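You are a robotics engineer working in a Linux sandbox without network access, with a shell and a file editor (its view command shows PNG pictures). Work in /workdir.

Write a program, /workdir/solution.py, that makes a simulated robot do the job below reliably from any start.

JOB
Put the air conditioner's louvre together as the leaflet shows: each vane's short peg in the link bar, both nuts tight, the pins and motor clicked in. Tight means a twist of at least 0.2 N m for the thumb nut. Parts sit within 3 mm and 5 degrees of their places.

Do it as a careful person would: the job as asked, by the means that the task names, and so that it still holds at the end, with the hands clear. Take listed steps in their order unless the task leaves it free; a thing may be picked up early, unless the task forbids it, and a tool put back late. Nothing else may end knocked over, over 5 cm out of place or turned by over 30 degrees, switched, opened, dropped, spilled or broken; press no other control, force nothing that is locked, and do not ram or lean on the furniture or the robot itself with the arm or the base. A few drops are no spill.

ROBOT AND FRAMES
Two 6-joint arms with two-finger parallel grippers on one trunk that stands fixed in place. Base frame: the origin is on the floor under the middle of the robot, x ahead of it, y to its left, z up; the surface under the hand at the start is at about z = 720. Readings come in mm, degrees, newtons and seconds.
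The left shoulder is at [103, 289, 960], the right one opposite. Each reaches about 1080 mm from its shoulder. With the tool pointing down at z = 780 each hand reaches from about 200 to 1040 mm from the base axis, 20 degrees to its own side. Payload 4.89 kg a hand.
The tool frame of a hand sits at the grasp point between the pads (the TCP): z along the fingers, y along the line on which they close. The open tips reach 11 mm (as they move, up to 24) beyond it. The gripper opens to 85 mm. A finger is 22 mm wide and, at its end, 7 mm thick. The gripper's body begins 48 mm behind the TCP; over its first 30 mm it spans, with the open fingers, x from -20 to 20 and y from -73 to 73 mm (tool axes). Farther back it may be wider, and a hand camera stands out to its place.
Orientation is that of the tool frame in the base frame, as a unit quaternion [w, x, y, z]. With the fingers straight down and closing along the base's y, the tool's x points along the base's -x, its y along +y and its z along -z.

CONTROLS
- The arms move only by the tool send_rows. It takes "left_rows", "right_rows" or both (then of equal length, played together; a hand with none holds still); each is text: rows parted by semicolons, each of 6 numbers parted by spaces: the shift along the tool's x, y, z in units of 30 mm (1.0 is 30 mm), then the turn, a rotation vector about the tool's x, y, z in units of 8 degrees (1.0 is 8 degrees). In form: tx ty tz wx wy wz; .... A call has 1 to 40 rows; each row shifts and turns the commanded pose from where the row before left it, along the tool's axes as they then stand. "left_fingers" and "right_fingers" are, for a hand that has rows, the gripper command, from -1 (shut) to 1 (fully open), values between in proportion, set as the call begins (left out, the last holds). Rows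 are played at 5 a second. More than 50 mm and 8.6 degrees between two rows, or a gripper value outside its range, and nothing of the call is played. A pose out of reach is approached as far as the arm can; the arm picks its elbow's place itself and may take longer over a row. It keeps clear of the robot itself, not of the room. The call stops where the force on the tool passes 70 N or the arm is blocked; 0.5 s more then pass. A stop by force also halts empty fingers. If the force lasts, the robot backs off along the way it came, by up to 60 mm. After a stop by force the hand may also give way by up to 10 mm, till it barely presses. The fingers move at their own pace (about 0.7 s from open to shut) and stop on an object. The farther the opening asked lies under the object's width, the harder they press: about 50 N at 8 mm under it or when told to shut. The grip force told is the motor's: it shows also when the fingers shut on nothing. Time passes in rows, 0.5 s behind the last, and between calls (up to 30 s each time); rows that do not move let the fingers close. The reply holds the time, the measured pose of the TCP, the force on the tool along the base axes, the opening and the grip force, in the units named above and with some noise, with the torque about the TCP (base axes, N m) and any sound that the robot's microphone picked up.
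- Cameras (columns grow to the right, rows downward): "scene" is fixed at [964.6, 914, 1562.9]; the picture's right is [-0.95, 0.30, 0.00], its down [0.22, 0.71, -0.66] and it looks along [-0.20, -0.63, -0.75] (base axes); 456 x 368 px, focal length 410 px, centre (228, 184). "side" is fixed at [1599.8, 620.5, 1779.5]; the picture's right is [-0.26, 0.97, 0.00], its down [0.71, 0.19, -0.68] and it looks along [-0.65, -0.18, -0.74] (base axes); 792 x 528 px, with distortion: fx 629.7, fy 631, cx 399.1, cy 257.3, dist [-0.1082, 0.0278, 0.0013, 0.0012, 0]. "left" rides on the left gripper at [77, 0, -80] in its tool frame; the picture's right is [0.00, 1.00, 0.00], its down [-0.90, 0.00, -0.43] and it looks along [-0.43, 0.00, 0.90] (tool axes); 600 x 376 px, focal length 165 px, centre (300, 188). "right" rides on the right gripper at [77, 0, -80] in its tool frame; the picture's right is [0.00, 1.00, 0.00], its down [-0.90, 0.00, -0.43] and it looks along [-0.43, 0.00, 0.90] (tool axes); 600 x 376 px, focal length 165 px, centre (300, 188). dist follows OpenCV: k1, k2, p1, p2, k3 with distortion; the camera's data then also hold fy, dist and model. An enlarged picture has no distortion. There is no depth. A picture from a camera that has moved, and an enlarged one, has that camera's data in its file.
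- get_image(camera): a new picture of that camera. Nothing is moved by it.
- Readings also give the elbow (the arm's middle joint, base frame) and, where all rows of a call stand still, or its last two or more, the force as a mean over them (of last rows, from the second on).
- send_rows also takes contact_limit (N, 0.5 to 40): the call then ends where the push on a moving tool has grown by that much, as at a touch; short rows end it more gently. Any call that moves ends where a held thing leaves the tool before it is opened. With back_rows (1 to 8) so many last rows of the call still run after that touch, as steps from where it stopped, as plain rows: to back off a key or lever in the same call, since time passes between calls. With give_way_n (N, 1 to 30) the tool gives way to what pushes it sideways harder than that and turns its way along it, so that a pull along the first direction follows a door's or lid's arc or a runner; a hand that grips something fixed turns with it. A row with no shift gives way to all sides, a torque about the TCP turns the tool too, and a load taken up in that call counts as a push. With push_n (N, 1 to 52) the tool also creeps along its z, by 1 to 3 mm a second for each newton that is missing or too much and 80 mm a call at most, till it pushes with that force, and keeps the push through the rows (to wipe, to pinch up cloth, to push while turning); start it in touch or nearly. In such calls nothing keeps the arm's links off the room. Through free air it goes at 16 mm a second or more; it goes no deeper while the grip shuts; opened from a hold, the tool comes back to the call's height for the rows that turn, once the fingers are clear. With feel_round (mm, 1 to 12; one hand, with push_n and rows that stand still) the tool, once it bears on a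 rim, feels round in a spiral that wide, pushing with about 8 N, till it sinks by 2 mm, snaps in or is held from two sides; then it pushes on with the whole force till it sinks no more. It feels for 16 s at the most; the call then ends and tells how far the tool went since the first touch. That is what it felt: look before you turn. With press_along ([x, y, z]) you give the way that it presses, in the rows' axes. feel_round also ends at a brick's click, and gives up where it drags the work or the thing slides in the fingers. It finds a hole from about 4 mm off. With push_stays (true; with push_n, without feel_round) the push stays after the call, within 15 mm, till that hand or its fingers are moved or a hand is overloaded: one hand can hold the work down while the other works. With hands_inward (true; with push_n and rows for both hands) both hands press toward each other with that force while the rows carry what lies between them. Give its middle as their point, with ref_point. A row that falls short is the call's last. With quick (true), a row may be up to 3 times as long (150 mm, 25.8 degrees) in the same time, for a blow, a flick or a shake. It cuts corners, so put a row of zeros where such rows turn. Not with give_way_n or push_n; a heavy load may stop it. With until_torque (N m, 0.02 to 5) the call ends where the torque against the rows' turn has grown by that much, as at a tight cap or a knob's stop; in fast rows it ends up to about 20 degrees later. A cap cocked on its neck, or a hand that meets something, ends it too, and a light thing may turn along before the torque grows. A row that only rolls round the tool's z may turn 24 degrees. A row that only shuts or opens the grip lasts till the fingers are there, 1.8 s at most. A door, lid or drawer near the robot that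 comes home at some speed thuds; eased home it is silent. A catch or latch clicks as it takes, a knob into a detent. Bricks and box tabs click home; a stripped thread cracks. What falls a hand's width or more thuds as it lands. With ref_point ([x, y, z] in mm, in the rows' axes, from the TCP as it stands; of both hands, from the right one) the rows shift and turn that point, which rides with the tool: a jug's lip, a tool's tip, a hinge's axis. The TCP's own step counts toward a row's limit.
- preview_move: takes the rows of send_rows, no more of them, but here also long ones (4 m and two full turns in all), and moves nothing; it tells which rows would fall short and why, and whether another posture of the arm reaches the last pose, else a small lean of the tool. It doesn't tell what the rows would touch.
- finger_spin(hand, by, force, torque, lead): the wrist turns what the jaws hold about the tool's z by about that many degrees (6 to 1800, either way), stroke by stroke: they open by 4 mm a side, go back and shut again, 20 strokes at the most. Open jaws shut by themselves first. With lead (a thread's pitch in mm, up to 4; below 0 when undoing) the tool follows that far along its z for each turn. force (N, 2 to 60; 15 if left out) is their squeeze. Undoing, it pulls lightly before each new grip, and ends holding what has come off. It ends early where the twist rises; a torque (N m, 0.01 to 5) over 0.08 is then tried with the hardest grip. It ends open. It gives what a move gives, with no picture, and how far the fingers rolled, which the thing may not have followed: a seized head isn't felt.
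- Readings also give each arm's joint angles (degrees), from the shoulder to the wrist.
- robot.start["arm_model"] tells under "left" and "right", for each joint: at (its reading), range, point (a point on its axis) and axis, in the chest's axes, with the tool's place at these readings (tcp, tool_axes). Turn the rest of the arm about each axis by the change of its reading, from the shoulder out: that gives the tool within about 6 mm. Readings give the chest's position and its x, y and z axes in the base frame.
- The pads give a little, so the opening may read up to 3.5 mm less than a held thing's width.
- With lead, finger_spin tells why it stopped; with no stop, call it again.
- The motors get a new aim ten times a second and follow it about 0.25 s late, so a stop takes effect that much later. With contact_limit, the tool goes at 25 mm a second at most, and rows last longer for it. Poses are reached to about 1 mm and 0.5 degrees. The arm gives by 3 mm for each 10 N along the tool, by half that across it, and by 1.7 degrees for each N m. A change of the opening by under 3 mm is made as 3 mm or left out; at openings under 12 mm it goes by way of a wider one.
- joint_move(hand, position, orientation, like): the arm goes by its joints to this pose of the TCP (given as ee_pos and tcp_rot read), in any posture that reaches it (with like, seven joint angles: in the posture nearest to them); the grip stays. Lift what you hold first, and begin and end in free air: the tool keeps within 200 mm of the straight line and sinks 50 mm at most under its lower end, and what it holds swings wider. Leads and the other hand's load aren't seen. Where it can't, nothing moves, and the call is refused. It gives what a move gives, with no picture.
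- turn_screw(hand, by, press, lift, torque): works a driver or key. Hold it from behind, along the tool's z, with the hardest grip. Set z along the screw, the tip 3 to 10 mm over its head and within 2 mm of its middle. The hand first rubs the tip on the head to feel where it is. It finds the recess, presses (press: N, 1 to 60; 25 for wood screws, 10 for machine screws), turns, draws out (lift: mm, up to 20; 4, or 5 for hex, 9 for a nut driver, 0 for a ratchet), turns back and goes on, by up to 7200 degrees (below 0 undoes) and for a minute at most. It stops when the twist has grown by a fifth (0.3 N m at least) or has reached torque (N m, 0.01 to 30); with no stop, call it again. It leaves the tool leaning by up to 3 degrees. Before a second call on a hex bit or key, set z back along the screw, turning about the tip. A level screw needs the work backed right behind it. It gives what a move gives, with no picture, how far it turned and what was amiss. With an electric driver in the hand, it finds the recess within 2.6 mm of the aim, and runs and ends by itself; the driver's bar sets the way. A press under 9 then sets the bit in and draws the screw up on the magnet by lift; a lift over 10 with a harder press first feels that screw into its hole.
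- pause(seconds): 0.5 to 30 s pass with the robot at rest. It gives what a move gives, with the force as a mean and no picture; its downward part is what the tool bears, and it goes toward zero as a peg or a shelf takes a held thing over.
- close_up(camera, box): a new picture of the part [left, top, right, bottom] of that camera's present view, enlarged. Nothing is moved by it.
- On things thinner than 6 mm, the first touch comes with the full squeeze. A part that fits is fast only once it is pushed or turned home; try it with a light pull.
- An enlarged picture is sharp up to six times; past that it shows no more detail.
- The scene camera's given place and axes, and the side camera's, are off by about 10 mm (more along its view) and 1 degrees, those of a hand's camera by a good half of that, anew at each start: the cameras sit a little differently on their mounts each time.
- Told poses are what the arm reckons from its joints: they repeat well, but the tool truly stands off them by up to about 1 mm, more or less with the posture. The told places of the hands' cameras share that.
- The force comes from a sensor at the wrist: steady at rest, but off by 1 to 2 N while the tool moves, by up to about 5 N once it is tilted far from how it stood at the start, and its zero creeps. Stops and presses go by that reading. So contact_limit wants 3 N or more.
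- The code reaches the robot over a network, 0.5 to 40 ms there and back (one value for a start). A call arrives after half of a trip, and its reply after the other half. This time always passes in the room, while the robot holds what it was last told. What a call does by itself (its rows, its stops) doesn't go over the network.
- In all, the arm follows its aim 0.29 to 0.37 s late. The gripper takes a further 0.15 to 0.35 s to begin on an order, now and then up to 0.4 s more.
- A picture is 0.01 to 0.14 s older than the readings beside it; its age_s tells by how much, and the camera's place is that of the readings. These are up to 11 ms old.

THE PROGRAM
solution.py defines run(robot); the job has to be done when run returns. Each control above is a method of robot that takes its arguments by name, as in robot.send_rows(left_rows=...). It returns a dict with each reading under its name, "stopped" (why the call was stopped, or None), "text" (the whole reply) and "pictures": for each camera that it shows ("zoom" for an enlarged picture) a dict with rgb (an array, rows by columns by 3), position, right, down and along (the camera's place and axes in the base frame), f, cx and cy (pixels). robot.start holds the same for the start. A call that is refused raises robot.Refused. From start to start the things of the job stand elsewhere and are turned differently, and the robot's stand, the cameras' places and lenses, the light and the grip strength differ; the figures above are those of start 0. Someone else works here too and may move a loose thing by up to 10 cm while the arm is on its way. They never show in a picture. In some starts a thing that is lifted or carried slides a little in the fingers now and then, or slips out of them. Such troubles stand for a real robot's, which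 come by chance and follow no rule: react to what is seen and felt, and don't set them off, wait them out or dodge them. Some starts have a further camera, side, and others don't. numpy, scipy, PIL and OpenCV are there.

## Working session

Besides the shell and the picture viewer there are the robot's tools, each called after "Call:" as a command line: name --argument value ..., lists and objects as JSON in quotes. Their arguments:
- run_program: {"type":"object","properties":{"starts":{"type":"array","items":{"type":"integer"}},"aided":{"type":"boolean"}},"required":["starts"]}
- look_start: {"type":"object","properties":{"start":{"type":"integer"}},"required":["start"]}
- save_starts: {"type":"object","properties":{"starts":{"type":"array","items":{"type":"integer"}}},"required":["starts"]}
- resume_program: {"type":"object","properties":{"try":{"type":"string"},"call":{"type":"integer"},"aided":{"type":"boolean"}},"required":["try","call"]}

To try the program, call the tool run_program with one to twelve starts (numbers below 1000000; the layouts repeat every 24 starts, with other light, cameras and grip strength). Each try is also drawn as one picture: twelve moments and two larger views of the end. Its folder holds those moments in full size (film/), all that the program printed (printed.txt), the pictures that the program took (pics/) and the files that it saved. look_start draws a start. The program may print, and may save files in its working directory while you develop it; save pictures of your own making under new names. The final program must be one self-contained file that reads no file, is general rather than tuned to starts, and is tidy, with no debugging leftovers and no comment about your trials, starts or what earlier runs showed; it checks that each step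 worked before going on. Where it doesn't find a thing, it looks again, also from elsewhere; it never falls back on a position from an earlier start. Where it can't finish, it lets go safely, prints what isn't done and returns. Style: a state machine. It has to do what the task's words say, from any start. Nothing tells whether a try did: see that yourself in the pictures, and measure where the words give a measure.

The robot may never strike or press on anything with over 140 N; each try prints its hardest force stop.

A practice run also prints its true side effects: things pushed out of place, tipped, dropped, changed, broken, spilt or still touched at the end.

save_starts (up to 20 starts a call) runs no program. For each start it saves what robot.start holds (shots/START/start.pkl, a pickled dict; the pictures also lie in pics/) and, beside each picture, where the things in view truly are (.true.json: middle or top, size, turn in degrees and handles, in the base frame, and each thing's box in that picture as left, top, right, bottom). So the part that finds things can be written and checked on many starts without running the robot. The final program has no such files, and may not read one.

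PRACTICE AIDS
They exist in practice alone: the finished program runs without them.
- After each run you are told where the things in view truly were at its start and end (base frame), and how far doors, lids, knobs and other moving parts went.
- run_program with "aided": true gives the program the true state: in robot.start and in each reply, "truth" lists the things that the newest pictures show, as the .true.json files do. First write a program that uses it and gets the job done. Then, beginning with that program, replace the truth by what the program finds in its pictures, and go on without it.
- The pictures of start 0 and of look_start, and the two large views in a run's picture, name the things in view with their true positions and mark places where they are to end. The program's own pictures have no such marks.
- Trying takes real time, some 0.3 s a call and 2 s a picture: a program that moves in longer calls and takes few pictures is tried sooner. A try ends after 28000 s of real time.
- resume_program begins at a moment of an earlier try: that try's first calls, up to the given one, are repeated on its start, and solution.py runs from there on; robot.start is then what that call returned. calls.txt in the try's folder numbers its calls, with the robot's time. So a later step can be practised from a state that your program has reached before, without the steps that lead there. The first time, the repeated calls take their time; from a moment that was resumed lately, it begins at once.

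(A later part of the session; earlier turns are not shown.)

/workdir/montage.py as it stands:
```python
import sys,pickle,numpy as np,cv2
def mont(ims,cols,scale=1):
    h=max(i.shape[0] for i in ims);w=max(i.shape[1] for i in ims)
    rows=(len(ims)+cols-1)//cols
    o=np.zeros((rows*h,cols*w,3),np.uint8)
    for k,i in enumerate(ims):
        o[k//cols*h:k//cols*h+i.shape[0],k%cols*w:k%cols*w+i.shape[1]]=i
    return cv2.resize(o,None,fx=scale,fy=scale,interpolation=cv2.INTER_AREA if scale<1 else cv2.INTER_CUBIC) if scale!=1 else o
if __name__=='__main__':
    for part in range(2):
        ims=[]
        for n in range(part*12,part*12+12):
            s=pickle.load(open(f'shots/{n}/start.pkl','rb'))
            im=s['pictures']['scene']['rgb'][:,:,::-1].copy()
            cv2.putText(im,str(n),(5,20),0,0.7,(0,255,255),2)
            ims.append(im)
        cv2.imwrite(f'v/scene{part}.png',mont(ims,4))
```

```bash
cd /workdir && cat src/60_plans.py src/70_job.py
```

```text
# ---------------------------------------------------------------- choosing grasps

CLEAR_OF_FRAME = {LINK: 40, VANE: 160, RAIL: 45, NUT: 35, PIN: 45, MOTOR: 45}       # heights over a part's place


def seats(arm, kind, grasp, target):
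    """The poses, all alike to the target, in which this arm can fit the part with this grasp."""
    if not is_for_fitting(kind, grasp):
        return []
    spins = [0] if kind is VANE else np.array([0, 180]) + (90 - bearing(grasp.pose.y)) * (kind in ROUND)
    poses = [target @ Pose(R=turn(EZ, spin)) for spin in spins]
    return [pose for pose in poses if arm.reaches(pose @ grasp.pose, CLEAR_OF_FRAME[kind] * EZ)]


def fitting_grasps(arm, kind, target):
    return [grasp for grasp in standard_grasps(kind) if seats(arm, kind, grasp, target)]


class Pick:
    """How a thing is to be picked up."""

    def __init__(self, thing, arm, grasp, opening, cost):
        self.thing, self.arm, self.grasp, self.opening, self.cost = thing, arm, grasp, opening, cost


def is_covered(cell, thing):
    balls = placed(thing.kind.shape.balls, thing.pose)
    others = [other.body for other in cell.parts if other is not thing]
    return any(gap_to_shapes(balls + [0, 0, rise, 0], others, 1) < -0.5 for rise in (6, 9, 12, 15, 18, 24))


def room_for_fingers(tool, width, bodies):
    """What the lack of room between the bodies costs, and the opening with which the fingers get in best."""
    options = [(np.inf, 0)]
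    for margin in MARGINS:
        opening = round(width + 2 * margin)
        balls = placed(np.vstack([hand_balls(opening), hand_balls(round(width))]), tool)
        below = gap_to_shapes(balls, bodies, 2)
        if below > 0.5:
            beside = gap_to_shapes(balls + [0, 0, 2.5, 0], bodies, 3)
            options.append((4 * (3 - beside) + 2 * (2 - below) + 20 / margin - 3, opening))
    return min(options)


def roomiest(thing, arm, grasps, bodies):
    """The best pick by one of these grasps, which all have the same direction; None if none has room."""
    best = None
    for grasp in grasps:
        if best and grasp.cost >= best.cost:
            break
        lack, opening = room_for_fingers(thing.pose @ grasp.pose, grasp.width, bodies)
        if grasp.cost + lack < (best.cost if best else np.inf):
            best = Pick(thing, arm, grasp, opening, grasp.cost + lack)
    return best


def has_way_in(arm, tool, opening, bodies):
    """Whether the arm can go straight to this pose of the tool, along the fingers."""
    return (arm.reaches(tool, -BACK_OFF * tool.z) and gap_to_shapes(arm.posture(arm.solve(tool))[1], bodies, 20) > 15
            and all(gap_to_shapes(placed(hand_balls(opening), tool.shifted(-back * tool.z)), bodies, 1) > 0.5
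                    for back in (8, 16, 30, BACK_OFF)))


def best_pick(cell, things, target):
    """The surest way to pick up one of these things for that target, or with no target just to move it.

    Gives None if there is no way."""
    kind, options = things[0].kind, []
    lasts = {arm: fitting_grasps(arm, kind, target) if target else [] for arm in cell.arms}
    for thing in things:
        burden = 25 * is_covered(cell, thing) + 60 * max(0.85 - thing.support, 0)
        for grasps, flip, arm in itertools.product(pick_grasps(thing, cell.bodies(thing)), (False, True), cell.arms):
            grasps = [grasp.flipped() for grasp in grasps] if flip else grasps
            tool = thing.pose @ grasps[0].pose
            tries = cell.tries_near(tool)
            if tries < 2 and arm.reaches(tool, -BACK_OFF * tool.z):
                ready = not target or seats(arm, kind, grasps[0], target)
                for passes in [0] if ready else [n for n, fitter in ((1, cell.other(arm)), (2, arm)) if lasts[fitter]]:
                    cost = burden + 7 * passes + 15 * tries + 0.02 * np.linalg.norm(tool.p - arm.base)
                    options.append((cost + grasps[0].cost, cost, thing, arm, grasps, passes))
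    picks = []
    for least, cost, thing, arm, grasps, passes in sorted(options, key=lambda option: option[0]):
        if picks and (least >= min(pick.cost for pick in picks) or len(picks) > 9):
            break
        bodies, fitter = cell.bodies(without=thing), cell.other(arm) if passes == 1 else arm
        pick = roomiest(thing, arm, grasps, bodies)
        if (pick and has_way_in(arm, thing.pose @ pick.grasp.pose, pick.opening, bodies)
                and (not passes or any(next_grasps(kind, pick.grasp, passes, lasts[fitter])))):
            pick.cost += cost
            picks.append(pick)
    return min(picks, key=lambda pick: pick.cost, default=None)


def station(cell, giver, taking):
    """The pose, low over a tray, at which the giver can hand its load to the other hand; None if there is none."""
    grasps = {giver: giver.grasp, cell.other(giver): taking}
    left, right = (grasps[arm].pose for arm in cell.arms)
    axes = axes_from(left.z - right.z, left.z + right.z + 0.2 * left.x)
    middle, bodies = (left.p + right.p) / 2, cell.bodies()
    tray = cell.trays[0].pose.p
    inward = unit(np.array([600, 0, TABLE]) - tray)
    options = grid((0, 70, 140, 240, -70), (0, -70, 70), (90, 120, 150, 190, 240), (0, -20, 20, -40, 40),
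                   (0, -20, 20), range(-180, 180, 30))
    for along, aside, height, swing, slope, roll in options[np.argsort(np.abs(options) @ [.15, .3, .3, .25, .3, .1])]:
        rotation = axes_from(turn(heading(swing), slope) @ heading(swing - 90), -EZ) @ turn(EZ, roll) @ axes.T
        pose = Pose(tray + along * inward + aside * np.cross(EZ, inward) + height * EZ - rotation @ middle, rotation)
        groups = []
        for arm, grasp in grasps.items():
            tool = pose @ grasp.pose
            if not arm.reaches(tool, -BACK_OFF * tool.z):
                break
            balls = arm.balls(arm.solve(tool))
            if height_over_table(balls) < 55 or gap_to_shapes(balls, bodies, 30) < ROOM:
                break
            groups.append((balls, arm.posture(arm.solve(tool))[1]))
        else:
            if min(gap_between(groups[0][0], groups[1][1]), gap_between(groups[0][1], groups[1][0])) > 30:
                return pose
    return None


def next_pass(cell, giver, target):
    """The grasp by which the other hand takes the load on its way to the target, and the load's pose meanwhile."""
    for passes, fitter in ((1, cell.other(giver)), (2, giver)):
        lasts = fitting_grasps(fitter, giver.load, target)
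        for taking in itertools.islice(next_grasps(giver.load, giver.grasp, passes, lasts), 4):
            pose = station(cell, giver, taking)
            if pose:
                return taking, pose
    raise Setback(f"the {giver.load.name} cannot be passed on as it is held")


# ---------------------------------------------------------------- making room

EASY_REACH = 800.0          # from an arm's base, level
STRADDLE = 10               # the opening with which the fingertips ride on a thing


def crowding(kind, pose, bodies, margin=16):
    """The share of the floor under and round a lying thing that the bodies take up."""
    balls = placed(evenly(kind.shape.balls, 16), pose)
    ring = np.array([heading(angle)[:2] for angle in range(0, 360, 45)])
    spots = np.vstack([balls[:, :2], *((ball[:2] + ring * (ball[3] + margin * share)) for ball in balls for share in (0.4, 1))])
    layers = [np.column_stack([spots, np.tile([TABLE + height, radius], (len(spots), 1))]) for height, radius in ((8, 3), (18, 6))]
    return np.mean(gaps_to_shapes(np.vstack(layers), bodies, 1) < 0)


def remoteness(cell, place):
    return max(np.linalg.norm((place - cell.nearest_arm(place).base)[:2]) - EASY_REACH, 0)


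def in_the_way(cell, kind, target):
    """The loose parts that lie where a part of that kind has to go in."""
    bodies = [(kind.shape, target.shifted(rise * EZ)) for rise in (0, 15, 30)]
    return [part for part in cell.parts if gap_to_shapes(placed(part.kind.shape.balls, part.pose), bodies, 10) < 8]


def resting_place(cell, arm):
    """The tool's pose for laying its load down as flat as can be, on a free part of a tray."""
    kind, held, bodies = arm.load, arm.grasp.pose.inverse(), cell.bodies()
    stances = []
    for pitch in range(-40, 41, 10):
        tool = pointing_down([0, 0, 0], 0) @ Pose(R=turn(EY, pitch))
        load = placed(kind.shape.balls, tool @ held)
        bottom = height_over_table(np.vstack([load, placed(hand_balls(round(arm.width)), tool)])) + TABLE
        stances.append((load[:, 2].mean() - bottom + abs(pitch) / 20, tool.shifted(-np.r_[load[:, :2].mean(0), bottom])))
    stance = min(stances, key=lambda entry: entry[0])[1]
    spots = [tray.pose(spot) for tray in cell.trays for spot in grid(range(-125, 126, 25), range(-90, 91, 30), [5])]
    options = []
    for spot, yaw in itertools.product(spots, range(0, 360, 30)):
        tool = Pose(spot, turn(EZ, yaw)) @ stance
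        if arm.reaches(tool, BACK_OFF * EZ):
            cost = 1000 * crowding(kind, tool @ held, bodies) + remoteness(cell, spot) + 50 * cell.tries_near(tool)
            options.append((cost + 0.05 * np.linalg.norm(tool.p - arm.pose.p), tool))
    for _, tool in sorted(options, key=lambda option: option[0]):
        if gap_to_shapes(arm.balls(arm.solve(tool), round(arm.width) + 10) + [0, 0, 3, 0], bodies, 3) > 2:
            return tool
    raise Setback(f"there is no room to put the {kind.name} down")


def riding_poses(cell, thing):
    """Arms and poses of their tools at which the fingertips just touch the top of the thing."""
    grip = GRIPS[thing.kind][0]
    if thing.kind in ROUND:
        spots = [thing.pose((grip.low + grip.high) / 2 * EZ)]
    else:
        spots = [thing.middle + along * thing.pose.R[:, 2 * (thing.kind is VANE)] for along in (0, -35, 35)]
    for lean, spot, arm in itertools.product((0, 15, 30, 42), spots, cell.arms):
        outward = bearing(spot - arm.base)
        for facing in (outward, outward + 180) if lean else bearing(thing.pose.z) + np.array([0, 180]):
            tool = Pose(R=turn(heading(outward - 90), lean)) @ pointing_down([0, 0, 0], facing)
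            tips = placed(finger_ends(STRADDLE), tool)
            lowest = tips[tips[:, 2] < tips[:, 2].min() + 1, :3].mean(0)
            for height in np.arange(30, -10, -1.0):
                pose = tool.shifted(spot + height * EZ - lowest)
                if gap_to_shapes(placed(hand_balls(STRADDLE), pose), [thing.body], 1) < 0.3:
                    yield from [(arm, pose, lean)] if arm.reaches(pose, BACK_OFF * EZ) else []
                    break


def best_drag(cell, thing):
    """How the fingertips can best drag a thing that no hand gets hold of: the arm, the tool's pose and the shift."""
    bodies, balls = cell.bodies(without=thing), placed(thing.kind.shape.balls, thing.pose) + [0, 0, 2, 0]
    needed = min(gap_to_shapes(balls, bodies, 1), 0) - 0.7
    step, moves = 2.5 if thing.kind in ROUND else 10.0, []
    for direction in map(heading, range(0, 360, 15)):
        for shift in np.outer(np.arange(1, 9) * step, direction):
            if gap_to_shapes(balls + [*shift, 0], bodies, 1) < needed:
                break
            off_trays = min(np.abs(tray.pose.local(thing.middle + shift)[:2] * [1 / TRAY_LENGTH, 1 / TRAY_WIDTH]).max()
                            for tray in cell.trays) - 0.5
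            moves.append((200 * crowding(thing.kind, thing.pose.shifted(shift), bodies, 12) + 150 * max(off_trays, 0)
                          + 0.5 * remoteness(cell, thing.middle + shift) + 0.05 * np.linalg.norm(shift), shift))
    options = [(cost + 0.3 * lean + 40 * cell.tries_near(pose.shifted(shift)), arm, pose, shift)
               for arm, pose, lean in riding_poses(cell, thing) for cost, shift in moves if np.linalg.norm(shift) > 2.5 * step]
    for _, arm, pose, shift in sorted(options, key=lambda option: option[0]):
        if arm.reaches(pose.shifted(shift), BACK_OFF * EZ) and all(
                gap_to_shapes(placed(hand_balls(STRADDLE), pose.shifted(share * shift)), bodies, 2) > 1
                for share in np.linspace(0, 1, 5)):
            return arm, pose, shift
    return None


def is_within_reach(cell, frame):
    """Whether all the parts that are left could be fitted if the frame had this pose."""
    return all(any(seats(arm, kind, grasp, (frame @ place).shifted(12 * unit((frame.p - arm.base) * [1, 1, 0])))
                   for arm in cell.arms for grasp in standard_grasps(kind)) for kind, place in LEAFLET[cell.steps_done:])


def frame_shift(cell):
    """The shortest shift that brings the frame within reach, past the other things if that can be."""
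    frame, options = cell.frame.pose, []
    balls, bodies = placed(frame_after(0).shape.balls, frame) + [0, 0, 2, -1], cell.bodies(without=cell.frame)
    for swing in (0, -15, 15, -30, 30, -45, 45):
        direction, hits = heading(bearing(cell.nearest_arm(frame.p).base - frame.p) + swing), 0
        for distance in range(10, 150, 10):
            hits += gap_to_shapes(balls + [*(distance * direction), 0], bodies, 1) < 0
            if is_within_reach(cell, frame.shifted((distance - 10) * direction)):
                options.append((distance + 50 * hits, distance * direction))
                break
    if not options:
        raise Setback("the frame is out of reach")
    return min(options, key=lambda option: option[0])[1]


# ---------------------------------------------------------------- the job

PATIENCE = 14       # setbacks and detours that one step of the leaflet may take


class Job:
    """The assembly as a state machine: each state is a method that gives the next state, or None at the end."""

    def __init__(self, robot):
        self.robot, self.cell = robot, Cell(robot)
        self.wanted, self.pick = [], None       # the parts of which one is to be picked up next, and how
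        self.to_fit = True                      # whether it is to be fitted, or only moved
        self.inserted = self.secured = False    # how far the part of this step has come
        self.offset = None                      # its pose from its place
        self.troubles = self.fumbles = 0        # in this step, and with the part now in hand

    step = property(lambda self: LEAFLET[self.cell.steps_done])
    holder = property(lambda self: next((arm for arm in self.cell.arms if arm.load), None))

    def run(self):
        state = self.calibrate
        while state:
            try:
                state = state()
            except (Setback, self.robot.Refused) as trouble:
                print(f"Setback: {trouble}")
                self.troubles += 1
                state = self.recover if self.troubles < PATIENCE else self.give_up

    def calibrate(self):
        for arm in self.cell.arms:
            if not arm.is_calibrated:
                arm.grip(OPEN)
                arm.calibrate()
        return self.survey

    def survey(self):
        self.cell.survey()
        return self.plan

    def plan(self):
        """Decides what the next step of the leaflet calls for."""
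        cell = self.cell
        if cell.steps_done == len(LEAFLET):
            return self.finish
        if self.inserted:
            return self.check
        if not is_within_reach(cell, cell.frame.pose):
            return self.fetch_frame
        kind, place = self.step
        self.wanted = in_the_way(cell, kind, cell.frame.pose @ place)[:1] or cell.all_of(kind)
        if not self.wanted:
            raise Setback(f"no {kind.name} is in sight")
        return self.choose

    def fetch_frame(self):
        self.troubles += 1
        slide_frame(self.cell, frame_shift(self.cell))
        return self.plan

    def choose(self):
        """Looks closely at the wanted parts till there is one that can be picked up."""
        cell, kind, seen = self.cell, self.wanted[0].kind, []
        target = cell.frame.pose @ self.step[1] if kind is self.step[0] else None
        for thing in sorted(self.wanted, key=lambda thing: 200 * is_covered(cell, thing) - 300 * thing.support
                            + np.linalg.norm(thing.middle - cell.nearest_arm(thing.middle).base)):
            if all(np.linalg.norm(thing.middle - part.middle) > 15 for part in seen):
                parts = [part for part in cell.inspect(thing.middle) if part.kind is kind
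                         and any(np.linalg.norm(part.middle - other.middle) < 40 for other in self.wanted)]
                self.pick, self.to_fit = parts and best_pick(cell, parts, target), bool(target)
                if self.pick:
                    return self.take
                seen += parts
        self.wanted = sorted((part for part in seen if part in cell.parts), key=lambda part: -part.support)
        if not self.wanted:
            raise Setback(f"the {kind.name} is not where it was seen")
        return self.make_room

    def make_room(self):
        """Moves a part that cannot be picked up for fitting as it lies."""
        self.troubles += 1
        self.pick, self.to_fit = best_pick(self.cell, self.wanted, None), False
        if self.pick:
            return self.take
        for part in self.wanted:
            plan = best_drag(self.cell, part)
            if plan:
                drag(self.cell, *plan)
                part.pose = part.pose.shifted(plan[2])
                return self.plan
        raise Setback(f"no hand gets at the {self.wanted[0].kind.name}")

    def take(self):
        self.fumbles = 0
        pick_up(self.cell, self.pick)
        return self.carry

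    def carry(self):
        """Passes the part from hand to hand till it is held for fitting."""
        arm = self.holder
        if not self.to_fit or self.fumbles > 3:
            lay_down(self.cell, arm)
            return self.plan
        target = self.cell.frame.pose @ self.step[1]
        if seats(arm, arm.load, arm.grasp, target):
            return self.fit
        self.fumbles += 0.5
        hand_over(self.cell, arm, target)
        return self.carry

    def fit(self):
        insert(self.cell, self.holder, self.step[1])
        self.inserted, self.secured = True, self.step[0] not in ROUND
        return self.check

    def check(self):
        """Measures where the part sits in the frame."""
        cell, (kind, place) = self.cell, self.step
        arm = min(cell.arms, key=lambda arm: np.linalg.norm(arm.pose.p - cell.frame.pose(place.p)))
        self.offset, quality = measure_fitted(cell, arm, kind, place)
        if quality < DOUBTFUL:
            self.inserted = False
            raise Setback(f"the {kind.name} is not seen in its place")
        height, aside = self.offset.p[2], np.linalg.norm(self.offset.p[:2])
        if kind in ROUND and (not self.secured or height > 1.5):
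            return self.secure
        if kind not in ROUND and (height > 2.2 or aside > 2 or Pose().gap_to(self.offset)[1] > 5):
            self.inserted = False
            cell.parts.append(Thing(kind, cell.frame.pose @ place @ self.offset))
            raise Setback(f"the {kind.name} does not sit right")
        cell.tick_off()
        cell.tried, self.inserted, self.troubles = [], False, 0
        print(f"Done: {kind.name} ({cell.steps_done} of {len(LEAFLET)})")
        return self.plan

    def secure(self):
        kind, place = self.step
        self.troubles += 3 * self.secured
        if kind is NUT:
            tighten(self.cell, place, self.offset)
        else:
            press_home(self.cell, kind, place, self.offset)
        self.secured = True
        return self.check

    def recover(self):
        """Gets both hands clear, and goes on with what is still in them."""
        cell = self.cell
        for arm in sorted(cell.arms, key=lambda arm: bool(arm.load)):
            if not arm.is_holding:
                arm.load = None
            back_out(cell, arm)
        if self.holder:
            self.fumbles += 1
            return self.carry
        known = cell.frame and (cell.steps_done == len(LEAFLET) or self.inserted
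                                or len(cell.all_of(self.step[0])) == cell.missing(self.step[0]))
        return self.plan if known and self.troubles % 3 else self.survey

    def finish(self):
        if np.linalg.norm(self.cell.frame_shift) > 25:
            slide_frame(self.cell, -self.cell.frame_shift)
        for arm in self.cell.arms:
            self.cell.park(arm)
        print("The louvre is together.")

    def give_up(self):
        cell = self.cell
        for arm in cell.arms:
            for action in (back_out, lay_down, Cell.park):
                try:
                    if arm.load or action is not lay_down:
                        action(cell, arm)
                except (Setback, self.robot.Refused) as trouble:
                    print(f"Setback: {trouble}")
        print("Not done:", ", ".join(kind.name for kind, _ in LEAFLET[cell.steps_done:]) or "clearing away")


def run(robot):
    Job(robot).run()
```

```bash
cd /workdir && cat src/65_skills.py; cat dev/lib2.py; cat l.sh f.py
```

```text
# ---------------------------------------------------------------- measuring at close range

FINE = (3, 2.2, 1.5, 1, 0.8, 0.6, 0.5, 0.4)     # how far edges are looked for, round by round
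IN_HAND, ON_TABLE, IN_FRAME = (4, 0.5, 4, 5, 10, 5), (3, 3, 0.5, 0.03, 0.03, 1), (1.5, 1.5, 3, 2, 2, 4)


def corners_of(shape, pose, margin=6):
    """Points that a picture has to take in to show the whole body."""
    balls = placed(evenly(shape.balls, 60), pose)
    return (balls[:, None, :3] + (balls[:, 3:, None] + margin) * np.vstack([np.eye(3), -np.eye(3)])).reshape(-1, 3)


def track(shape, expected, view, slack, anchor, turns, shifts):
    """The pose and support of a body that is expected at a pose, but may have turned and shifted about the anchor."""
    starts = []
    for rotation in turns:
        start = anchor @ Pose(R=rotation) @ anchor.inverse() @ expected
        scores = view.agreement(shape, start, shifts @ anchor.R.T, 3)
        starts.append((scores.max(), start.shifted(anchor.R @ shifts[scores.argmax()])))
    starts = [start for _, start in sorted(starts, key=lambda entry: -entry[0])[:3]]
    pose, quality = fit(shape, expected, [view], FINE, slack, anchor)
    others = [fit(shape, start, [view], FINE, slack, anchor) for start in starts]
    return max((pose, quality + 0.05), *others, key=lambda entry: entry[1])


def check_hold(arm):
    if not -3.5 < arm.width - arm.grasp.width < 2.5:
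        raise Setback(f"the {arm.load.name} is not in the {arm.name} hand as it should be")


def measure_load(arm, view):
    """Finds from a picture of the hand's own camera how the load sits in the fingers."""
    check_hold(arm)
    pose, quality = track(arm.load.shape, view.tool @ arm.grasp.pose.inverse(), view, IN_HAND,
                          view.tool.shifted(18 * view.tool.z), [turn(EY, pitch) for pitch in np.arange(-40, 41, 2.5)],
                          grid(np.arange(-12, 12.1, 1), [0], np.arange(-6, 12.1, 1)))
    if quality < DOUBTFUL:
        raise Setback(f"the {arm.load.name} is not seen in the {arm.name} hand")
    arm.grasp = Grasp(arm.grasp.grip, pose.inverse() @ view.tool)


def look_at_load(arm):
    measure_load(arm, arm.look_at(corners_of(arm.load.shape, arm.load_pose)))


def measure_frame(cell, view, place):
    """Renews the frame's pose from what the picture shows round that place in it."""
    frame = cell.frame
    pose, quality = track(frame.kind.shape, frame.pose, view, ON_TABLE, frame.pose @ place,
                          [turn(EZ, yaw) for yaw in np.arange(-8, 8.1, 1)], grid(range(-10, 11), range(-10, 11), [0]))
    if quality < DOUBTFUL:
        raise Setback("the frame is not where it was")
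    frame.pose = Pose(pose.p, turn(EZ, bearing(pose.x)))


def measure_fitted(cell, arm, kind, place):
    """Looks at the part at that place; gives its pose from the place, and the support."""
    target = cell.frame.pose @ place
    view = arm.look_at(corners_of(kind.shape, target, 35), [(kind.shape, target)])
    measure_frame(cell, view, place)
    target, view.screens[1:] = cell.frame.pose @ place, cell.screens()
    pose, quality = track(kind.shape, target, view, IN_FRAME, target, [np.eye(3)], grid([0], [0], np.arange(0, 9, 0.5)))
    return target.inverse() @ pose, quality


# ---------------------------------------------------------------- picking up, passing on and moving aside

SQUEEZE = {VANE: 6, LINK: 6}        # by how much the opening asked is too small, where not by the most
HARD_SQUEEZE = 10
STILL = [np.zeros(6)]


def close_on(cell, arm, kind, width, goal):
    """Goes the last of the way to a grasp, stopping at a touch, and shuts the fingers; backs off if that fails."""
    opening = arm.asked
    arm.arrive(goal.shifted(-24 * goal.z))
    left = arm.feel_toward(goal, 2.5)
    if left < 3.5:
        if left:
            arm.shift(-1.0 * goal.z)
        arm.grip(width - SQUEEZE.get(kind, HARD_SQUEEZE))
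        if -3.5 < arm.width - width < 2.5:
            return
        arm.grip(opening)
    arm.shift(-BACK_OFF * goal.z, 12)
    raise Setback(f"the fingers did not get {'hold of' if left < 3.5 else 'down to'} the {kind.name}")


def let_go(arm, way):
    arm.grip(arm.width + 8)
    arm.load = None
    arm.shift(way, 10)


def pick_up(cell, pick):
    thing, arm, grasp = pick.thing, pick.arm, pick.grasp
    goal = thing.pose @ grasp.pose
    cell.tried.append(goal)
    cell.travel(arm, goal.shifted(-BACK_OFF * goal.z), pick.opening)
    view = arm.look_at(corners_of(*thing.body), cell.bodies(without=thing))
    pose, quality = fit(thing.kind.shape, thing.pose, [view], FINE[1:], (1, 1, 0.4, 2, 2, 2), Pose(goal.p))
    if quality < 0.6 * thing.support:
        raise Setback(f"the {thing.kind.name} is no longer where it was seen")
    close_on(cell, arm, thing.kind, grasp.width, goal.shifted(pose(grasp.tips) - thing.pose(grasp.tips)))
    cell.parts.remove(thing)
    arm.load, arm.grasp = thing.kind, Grasp(grasp.grip, pose.inverse() @ arm.pose)
    if arm.shift(20 * EZ, 5, contact_limit=20) or arm.shift(45 * EZ, 15):
        cell.parts.append(thing)
        let_go(arm, -BACK_OFF * goal.z)
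        raise Setback(f"the {thing.kind.name} did not come up")
    look_at_load(arm)


def hand_over(cell, giver, target):
    """Passes the load to the other hand."""
    taker, kind = cell.other(giver), giver.load
    for _ in range(3):
        taking, pose = next_pass(cell, giver, target)
        cell.travel(giver, pose @ giver.grasp.pose)
        look_at_load(giver)
        goal = giver.load_pose @ taking.pose
        if hands_gap(giver.grasp, taking) > 1 and taker.reaches(goal, -BACK_OFF * goal.z):
            break
    else:
        raise Setback(f"the {kind.name} does not keep its place in the {giver.name} hand")
    cell.travel(taker, goal.shifted(-BACK_OFF * goal.z), taking.width + 2 * MARGINS[0])
    view = taker.look_at(corners_of(kind.shape, giver.load_pose), [(giver.hand, giver.pose)])
    pose, quality = fit(kind.shape, giver.load_pose, [view], FINE, (1, 1, 1, 1.5, 1.5, 1.5), giver.pose)
    if quality < DOUBTFUL:
        raise Setback(f"the {kind.name} is not seen where the {giver.name} hand holds it")
    close_on(cell, taker, kind, taking.width, pose @ taking.pose)
    taker.load, taker.grasp = kind, Grasp(taking.grip, pose.inverse() @ taker.pose)
    let_go(giver, -BACK_OFF * giver.pose.z)
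    cell.park(giver)
    look_at_load(taker)


def lay_down(cell, arm):
    goal = resting_place(cell, arm)
    cell.travel(arm, goal.shifted(BACK_OFF * EZ))
    arm.feel_toward(goal.shifted(-1.5 * EZ), 4)
    cell.parts.append(Thing(arm.load, arm.load_pose))
    let_go(arm, BACK_OFF * EZ)


def drag(cell, arm, pose, shift):
    """Sets the fingertips on a thing and drags it along."""
    cell.tried.append(pose.shifted(shift))
    cell.travel(arm, pose.shifted(BACK_OFF * EZ), STRADDLE)
    arm.arrive(pose.shifted(12 * EZ))
    if arm.feel_toward(pose.shifted(-8 * EZ), 1.0):
        arm.shift(shift, 2.5, contact_limit=10)
    arm.shift(4 * EZ, 1)
    arm.shift(BACK_OFF * EZ, 15)


def slide_frame(cell, shift):
    """Takes the frame by a post and slides it over the table."""
    grasps = [pointing_down([x, 0, POST_HEIGHT + 4], facing) for x in STUDS for facing in (0, 180)]
    options = [(np.linalg.norm(cell.frame.pose(grasp.p) - arm.base), arm, grasp) for grasp in grasps for arm in cell.arms
               if all(arm.reaches((cell.frame.pose @ grasp).shifted(by), 70 * EZ) for by in (0, shift))]
    if not options:
        raise Setback("no hand reaches a post of the frame")
    _, arm, grasp = min(options, key=lambda option: option[0])

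    def look():
        around = cell.frame.pose(grasp.p + grid((-60, 60), (-60, 60), (-120, 20)))
        measure_frame(cell, arm.look_at(around), Pose(grasp.p))

    cell.travel(arm, (cell.frame.pose @ grasp).shifted(70 * EZ), POST_WIDTH + 2 * MARGINS[0])
    look()
    close_on(cell, arm, cell.frame.kind, POST_WIDTH, cell.frame.pose @ grasp)
    start = arm.pose.p
    arm.shift(shift, 4, contact_limit=25)
    cell.frame.pose = cell.frame.pose.shifted((arm.pose.p - start) * [1, 1, 0])
    cell.frame_shift += (arm.pose.p - start) * [1, 1, 0]
    let_go(arm, 70 * EZ)
    look()


def back_out(cell, arm):
    """Takes a hand that is close to something a little away: along its fingers or upward, as there is more room."""
    arm.aim = arm.pose
    if cell.clearance(arm, arm.joints) > ROOM:
        return
    options = []
    for way in (-BACK_OFF * arm.pose.z, BACK_OFF * EZ):
        stops = [arm.solve(arm.pose.shifted(share * way)) for share in (0.15, 0.4, 1)]
        if all(joints is not None for joints in stops):
            options.append((sum(cell.clearance(arm, joints) for joints in stops), way))
    if options:
        arm.shift(max(options, key=lambda option: option[0])[1], 5, contact_limit=20)


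# ---------------------------------------------------------------- fitting

ENTRY = {LINK: CHANNEL_DEPTH, VANE: 16, RAIL: 24, NUT: 12, PIN: SHANK, MOTOR: SHANK}      # height at the first touch
ENTERED = {LINK: 2.5, VANE: 2.5, RAIL: 2.5, NUT: 8.5, PIN: 5.5, MOTOR: 5.5}     # height at which the hand may let go
TIGHT = 0.35        # N m


def lookout(cell, arm, seat):
    """Where the load hangs, from its seat, while the camera sees it and the seat: over it, or else beside it."""
    height = ENTRY[arm.load] + 7
    for aside in {VANE: (0, -65, 70), RAIL: (-65, 70)}.get(arm.load, ()):
        offset = aside * cell.frame.pose.y + (height + 12 * bool(aside)) * EZ
        tool = (seat @ arm.grasp.pose).shifted(offset)
        eye, marks = cell.frame.pose.local(tool(CAMERA_MOUNT.p)), cell.frame.pose.local(seat.p + np.array([8 * EZ, offset]))
        if (arm.reaches(tool, (CLEAR_OF_FRAME[arm.load] - offset[2]) * EZ)
                and not cell.frame.kind.shape.hides(eye, marks, 2).any()):
            return offset
    return height * EZ


def line_up(cell, arm, place):
    """Brings the load to just over its place; gives the pose in which it is to end."""
    kind = arm.load
    seat = min(seats(arm, kind, arm.grasp, cell.frame.pose @ place),
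               key=lambda pose: abs(arm.solve(pose @ arm.grasp.pose)[5]))
    low, place = lookout(cell, arm, seat), cell.frame.pose.inverse() @ seat
    cell.travel(arm, (seat @ arm.grasp.pose).shifted([*low[:2], CLEAR_OF_FRAME[kind]]))
    for offset in (low, (ENTRY[kind] + 2) * EZ):
        view = arm.look_at(np.vstack([corners_of(kind.shape, arm.load_pose), corners_of(kind.shape, seat, 35)]),
                           cell.screens())
        measure_load(arm, view)
        view.screens.append((kind.shape, arm.load_pose))
        measure_frame(cell, view, place)
        seat = cell.frame.pose @ place
        arm.arrive((seat @ arm.grasp.pose).shifted(offset))
    return seat


def insert(cell, arm, place):
    """Lowers the load into its place and lets go of it; takes it up again if it does not go in."""
    kind, seat = arm.load, line_up(cell, arm, place)

    def height():
        return seat.local(arm.load_pose.p)[2]

    arm.feel_toward((seat @ arm.grasp.pose).shifted(-3 * EZ), 2, 6 if kind is NUT else 12)
    if height() > 9:
        arm.press(10, 2 * STILL, feel_round=3)
    if kind is VANE and ENTERED[kind] < height() < 9:
        arm.press(4, [np.r_[0, 0, 0, 0, 0, np.radians(angle)] for angle in np.repeat([1.5, -1.5, 1.5], [7, 14, 7])])
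    look_at_load(arm)
    if height() > ENTERED[kind]:
        arm.shift((CLEAR_OF_FRAME[kind] - height()) * EZ, 10)
        raise Setback(f"the {kind.name} did not go in")
    let_go(arm, 45 * EZ)


def over_place(cell, place, height):
    """An arm, and the pose of its tool straight over a place in the frame with the fingers closing across the frame."""
    poses = [cell.frame.pose @ pointing_down(place.p + height * EZ, facing) for facing in (0, 180)]
    options = [(arm.pose.gap_to(pose), arm, pose) for arm in cell.arms for pose in poses if arm.reaches(pose, 30 * EZ)]
    if not options:
        raise Setback("no hand reaches over the frame")
    return min(options, key=lambda option: sum(option[0]))[1:]


def tighten(cell, place, offset):
    """Screws down the nut that sits at that offset from its place."""
    width = GRIPS[NUT][0].width
    arm, pose = over_place(cell, place, offset.p[2] + 9 + fingertip(width))
    pose = pose.shifted(cell.frame.pose.R @ (offset.p * [1, 1, 0]))
    cell.travel(arm, pose.shifted(30 * EZ), width + 10)
    if arm.feel_toward(pose, 3) > 3:
        raise Setback("the fingers did not get down to the thumb nut")
    for _ in range(4):
        reply = arm.call("finger_spin", hand=arm.name, by=1080, lead=1.0, torque=TIGHT, force=20)
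        arm.aim = arm.pose
        if reply["stopped"]:
            break
    let_go(arm, 45 * EZ)
    if "torque asked" not in str(reply["stopped"]):
        raise Setback("the thumb nut did not come tight")


def press_home(cell, kind, place, offset):
    """Presses with the shut fingertips on the head of the pin or motor that sits at that offset from its place."""
    arm, pose = over_place(cell, place, offset.p[2] + GRIPS[kind][0].high + fingertip(0))
    cell.travel(arm, pose.shifted(15 * EZ), 0)
    arm.feel_toward(pose.shifted(-3 * EZ), 2)
    arm.press(50, 10 * STILL)
    arm.shift(10 * EZ, 5)
    arm.shift(20 * EZ, width=40)

import pickle,time,os,sys
np.set_printoptions(precision=2,suppress=True,linewidth=170,legacy='1.25')
NFIT=[0]; T0=time.time(); NCALL=[0]; RESUME=None
LOG=open('log.txt','a',buffering=1)
def log(*a): print('[%d]'%NCALL[0],*a,file=LOG)
_print=print
def print(*a,**k):
    if 'file' in k: return _print(*a,**k)
    log('>>>',*a)
    if not str(a[0]).startswith('Done'): _print('[%d]'%NCALL[0],' '.join(map(str,a))[:150])
KINDS={k.name:k for k in (PARTS_TRAY,VANE_TRAY)+PARTS}; SHAPES={id(k.shape):k.name for k in KINDS.values()}
_call=Arm.call
def _logged(self,control,**k):
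    r=_call(self,control,**k); NCALL[0]+=1
    if control!='close_up':
        rows=k.get(self.name+'_rows',''); opts={a.split('_')[-1] if a.endswith('fingers') else a:round(b,2) if isinstance(b,float) else b for a,b in k.items() if not a.endswith('_rows')}
        log(self.name[0],control[:6],rows.count(';')+1,opts or '',self.pose.p,'w%.1f'%self.width,'F',self.read('ft_force'),'STOP '+str(r['stopped'])[11:95] if r.get('stopped') else '',
            ' | '.join(l for l in r['text'].split('\n') if not l.startswith(('left','right','chest','clock','stopped'))))
    return r
Arm.call=_logged
def overlay(views,bodies,text,name):
    ims=[]
    for v in views:
        im=(255*(v.rgb[:,:,::-1]/255.)**.7).astype(np.uint8)
        for shape,pose in bodies:
            for r in v.match(shape,pose,0.5):
                ok=r[8]>0.1 and abs(r[6])<0.35+0.8*r[7]
                cv2.circle(im,tuple(int(x) for x in np.round(v.project(r[:3])*8)),7,(0,255,0) if ok else (0,0,255),-1,cv2.LINE_AA,3)
        cv2.putText(im,text,(5,15),0,0.5,(0,255,255),1); ims.append(im)
    os.makedirs('fits',exist_ok=True)
    for i,im in enumerate(ims): cv2.imwrite('fits/%s%s.jpg'%(name,'abcdefgh'[i] if len(ims)>1 else ''),im)
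def report(who,shape,start,views,anchor,pose,q):
    a=anchor or start; tw=Pose().twist_to(a.inverse()@pose@start.inverse()@a); name='%04d'%NCALL[0]+'_'+who[:9]
    log('   fit',who,SHAPES.get(id(shape),'frame'),'q%.2f'%q,'d',tw[:3],np.degrees(tw[3:])); overlay(views,[(shape,pose)],'%s %.2f'%(name,q),name)
_fit,_track=fit,track
def fit(shape,start,views,reaches,slack,anchor=None):
    pose,q=_fit(shape,start,views,reaches,slack,anchor); who=sys._getframe(1).f_code.co_name
    if who in('pick_up','hand_over'): report(who,shape,start,views,anchor,pose,q)
    if who=='calibrate': log('calibrated %.2f'%q)
    return pose,q
def track(shape,start,view,slack,anchor,turns,shifts):
    pose,q=_track(shape,start,view,slack,anchor,turns,shifts); report(sys._getframe(1).f_code.co_name.replace('measure_',''),shape,start,[view],anchor,pose,q); return pose,q
def desc(k,g): return 'grip%d slant %d tips %s'%(GRIPS[k].index(g.grip),angle_between(g.pose.z,-EZ),np.round(g.tips,1))
def brief(T): return '; '.join('%s %d,%d,%d/%d q%d'%(t.kind.name.split()[-1],*t.middle,angle_between(t.pose.z,EZ),100*t.support) for t in T)
VIEWS=[]; _view_of,_survey,_inspect,_best_pick=Cell.view_of,Cell.survey,Cell.inspect,best_pick
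def view_of(s,*a,**k): VIEWS.append(_view_of(s,*a,**k)); del VIEWS[:-8]; return VIEWS[-1]
def keep(name,V): pickle.dump([dict(rgb=v.rgb,f=v.f,cx=v.centre[0]+.5,cy=v.centre[1]+.5,cam=(v.camera.p,v.camera.R),tool=(v.tool.p,v.tool.R),w=50) for v in V],open(name,'wb'))
def survey(s):
    try: _survey(s)
    finally: keep('survey_%d.pkl'%NCALL[0],VIEWS)
    log('survey frame',s.frame.pose.p,'%.1f'%bearing(s.frame.pose.x),brief([s.frame,*s.trays,*s.parts]))
def inspect(s,t):
    P=_inspect(s,t); log('inspected',t,brief(P)); n='%04d_inspect'%NCALL[0]; overlay(VIEWS[-2:],[p.body for p in s.parts],n,n); return P
def best_pick(c,T,target):
    t=time.process_time(); p=_best_pick(c,T,target)
    log('pick',*((p.arm.name,desc(p.thing.kind,p.grasp),'lean %d'%angle_between((p.thing.pose@p.grasp.pose).z,-EZ),'open',p.opening,'cost %.0f'%p.cost,p.thing.middle) if p else ['none']),'cpu %.1f'%(time.process_time()-t)); return p
Cell.view_of,Cell.survey,Cell.inspect=view_of,survey,inspect
def store(j,name):
    c=j.cell; T=lambda L:[(t.kind.name,t.pose.p,t.pose.R,t.support) for t in L if t]; os.makedirs('states',exist_ok=True)
    pickle.dump(dict(call=NCALL[0],state=name,frame=T([c.frame]),trays=T(c.trays),parts=T(c.parts),steps=c.steps_done,surveys=c.surveys,shift=c.frame_shift,tried=[(p.p,p.R) for p in c.tried],
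        job=dict(to_fit=j.to_fit,inserted=j.inserted,secured=j.secured,troubles=j.troubles,fumbles=j.fumbles),
        arms=[((a.mount.p,a.mount.R),a.load and (a.load.name,GRIPS[a.load].index(a.grasp.grip),a.grasp.pose.p,a.grasp.pose.R),a.asked) for a in c.arms]),open('states/%d.pkl'%NCALL[0],'wb'))
def restore(j,path):
    c=j.cell; d=pickle.load(open(path,'rb')); K={**KINDS,'frame':frame_after(d['steps'])}; T=lambda L:[Thing(K[a],Pose(p,R),s) for a,p,R,s in L]
    NCALL[0]=d['call']; c.frame=(T(d['frame'])+[None])[0]; c.trays=T(d['trays']); c.parts=T(d['parts']); c.steps_done=d['steps']; c.surveys=d['surveys']; c.frame_shift=d['shift']; c.tried=[Pose(*p) for p in d['tried']]
    if c.trays: c.surroundings[1:]=[(BACKGROUND,c.far_side())]
    j.__dict__.update(d['job'])
    for a,(m,l,w) in zip(c.arms,d['arms']):
        a.mount=Pose(*m); a.asked=w; a.is_calibrated=True
        if l: a.load=KINDS[l[0]]; a.grasp=Grasp(GRIPS[a.load][l[1]],Pose(l[2],l[3]))
    return d['state']
class Halt(Exception): pass
STOP=lambda j,name: False
PREP=lambda j: None
def _wrap(name):
    f=getattr(Job,name)
    def g(s):
        if name=='calibrate' and RESUME and not NCALL[0]:
            st=restore(s,'/workdir/runs/'+RESUME); return PREP(s) or getattr(s,st)
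        a=s.holder; log('==',name,'step',s.cell.steps_done,'t%.0f'%s.cell.arms[0].readings['clock'],*([a.name,desc(a.load,a.grasp)] if a else []))
        if name in('plan','carry','check','survey','recover'): store(s,name)
        if STOP(s,name): raise Halt()
        return f(s)
    setattr(Job,name,g)
for _n in [n for n,f in vars(Job).items() if callable(f) and n not in('run','__init__')]: _wrap(_n)
def run(robot):
    try: Job(robot).run()
    except Halt: pass
    except Exception as e:
        import traceback; tb=traceback.extract_tb(e.__traceback__); m=('CRASH',repr(e),' < '.join(f'{f.name}:{f.lineno}' for f in tb[::-1][:7])); _print(*m); log(*m)
    finally: log('wall %.0f cpu %.0f'%(time.time()-T0,time.process_time()))
#!/bin/bash
# l.sh run [from to]: the log without plain moves
d=$(ls -d /workdir/runs/$1* | head -1); [ "$1" = - ] && d=$(ls -d /workdir/runs/* | tail -1)
awk -v a=${2:-0} -v b=${3:-99999} '{n=substr($1,2)+0} n>=a&&n<=b' $d/log.txt | grep -v "^\[[0-9]*\] [lr] send_r [0-9]*  \[[^a-z]*w[^a-z]*$" | grep -v "^\[[0-9]*\] [lr] send_r [0-9]* {'fingers': [-0-9.]*} \[[^a-z]*w[^a-z]*$" | sed "s/  */ /g; s/\[ /[/g; s/(left hand): //; s/(right hand): //; s/the force on the tool changed by as much as.*asked/touch/; s/'contact_limit'/cl/" | cut -c1-${W:-260}
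import sys,glob,os
from montage import *
run=sorted(glob.glob('runs/*'))[-1] if sys.argv[1]=='-' else glob.glob('runs/'+sys.argv[1]+'*')[0]
rs=[(int(p.split('-')[0]),int(p.split('-')[-1])) for p in sys.argv[2].split(',')]
fs=[f for f in sorted(glob.glob(run+'/fits/*.jpg')) if any(a<=int(os.path.basename(f)[:4])<=b for a,b in rs)]
cv2.imwrite('v/a.png',mont([cv2.imread(f) for f in fs],int(sys.argv[3]) if len(sys.argv)>3 else 3,float(sys.argv[4]) if len(sys.argv)>4 else .8))
```

```bash
cd /workdir && ./l.sh 018 225 245; ls runs; cat runs/018*/printed.txt | head -20
```

```text
[227] fit load pin q0.96 d [-2.04 -0.21 1.54] [-0.39 2.44 -0.46]
[227] == carry step 11 t596 left grip0 slant 2 tips [-0.7 0. 3.6]
[227] == fit step 11 t596 left grip0 slant 2 tips [-0.7 0. 3.6]
[229] fit load pin q0.97 d [-0.27 -0.11 0.38] [-0.58 -0.17 0.22]
[229] fit frame frame q0.88 d [-2.32 0.26 -0.07] [-0. 0. 0.17]
[233] fit load pin q0.99 d [0.28 -0.04 -0.37] [-0.1 -0.23 0.09]
[233] fit frame frame q0.95 d [0.08 0. -0.08] [-0. 0. -0.12]
[235] l send_r 13 {cl: 12} [854.7 184.8 909.3] w13.9 F [2. -1.4 10.4] 
[236] fit load pin q0.87 d [20.53 0.72 -17.92] [2.14 -25.03 0.46]
[237] >>> Setback: the pin did not go in
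[237] == recover step 11 t612 left grip0 slant 22 tips [8.3 0.1 -20.4]
[238] l send_r 11 {cl: 20} [854.3 185. 975.8] w13.7 F [0.1 -0.4 -6.2] 
[238] == carry step 11 t615 left grip0 slant 22 tips [8.3 0.1 -20.4]
[238] >>> Setback: the pin cannot be passed on as it is held
[238] == recover step 11 t615 left grip0 slant 22 tips [8.3 0.1 -20.4]
[238] == carry step 11 t615 left grip0 slant 22 tips [8.3 0.1 -20.4]
[238] >>> Setback: the pin cannot be passed on as it is held
[238] == recover step 11 t615 left grip0 slant 22 tips [8.3 0.1 -20.4]
[238] == carry step 11 t615 left grip0 slant 22 tips [8.3 0.1 -20.4]
[239] l send_r 9 [890.7 278.8 907.8] w13.9 F [-2.7 -1.7 -0.6] STOP row 6 the force on the tool passed its limit at 82 N (the readings are stops so far: 1, the hardest at 82 N
[239] >>> Setback: the left arm did not arrive: stopped in row 6 the force on the tool passed its limit at 82 N (the readings are from after the stop); the commanded pose is now the measured one
[239] == recover step 11 t619 left grip0 slant 22 tips [8.3 0.1 -20.4]
[239] == carry step 11 t619 left grip0 slant 22 tips [8.3 0.1 -20.4]
[240] l send_r 5 [895.9 313.9 905.7] w3.1 F [-0.9 -0.5 2.1] STOP row 3 the force on the tool passed its limit at 76 N (the readings are stops so far: 2, the hardest at 82 N
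[240] >>> Setback: the left arm did not arrive: stopped in row 3 the force on the tool passed its limit at 76 N (the readings are from after the stop); the commanded pose is now the measured one
[240] == recover step 11 t622 left grip0 slant 22 tips [8.3 0.1 -20.4]
[240] == survey step 11 t622
[241] l send_r 14 [418.9 459.3 991.9] w3.1 F [-0.2 -0.2 -0.1] stops so far: 2, the hardest at 82 N
[242] r send_r 5 [369.1 -313.2 1044. ] w13.9 F [-0.2 0.2 -0.1] stops so far: 2, the hardest at 82 N
[244] r send_r 9 [648.9 -280.5 1043.7] w13.9 F [-0.6 0.2 0.3] stops so far: 2, the hardest at 82 N
003_start0
004_start0
005_start0
006_start0
007_start0
008_start0
009_start0
010_start24
010_start25
010_start26
010_start27
010_start28
010_start29
010_start30
010_start31
010_start32
010_start33
010_start34
010_start35
011_start36
011_start37
011_start38
011_start39
011_start40
011_start41
011_start42
011_start43
011_start44
011_start45
011_start46
011_start47
012_start36
013_start36
014_start36
015_start36
016_start36
017_start36
018_start36
[237] Setback: the pin did not go in
[238] Setback: the pin cannot be passed on as it is held
[238] Setback: the pin cannot be passed on as it is held
[239] Setback: the left arm did not arrive: stopped in row 6 (left hand): the force on the tool passed its limit at 82 N (the readings are from after the st
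[240] Setback: the left arm did not arrive: stopped in row 3 (left hand): the force on the tool passed its limit at 76 N (the readings are from after the st
[258] Setback: the frame and its two trays are not all in sight
```

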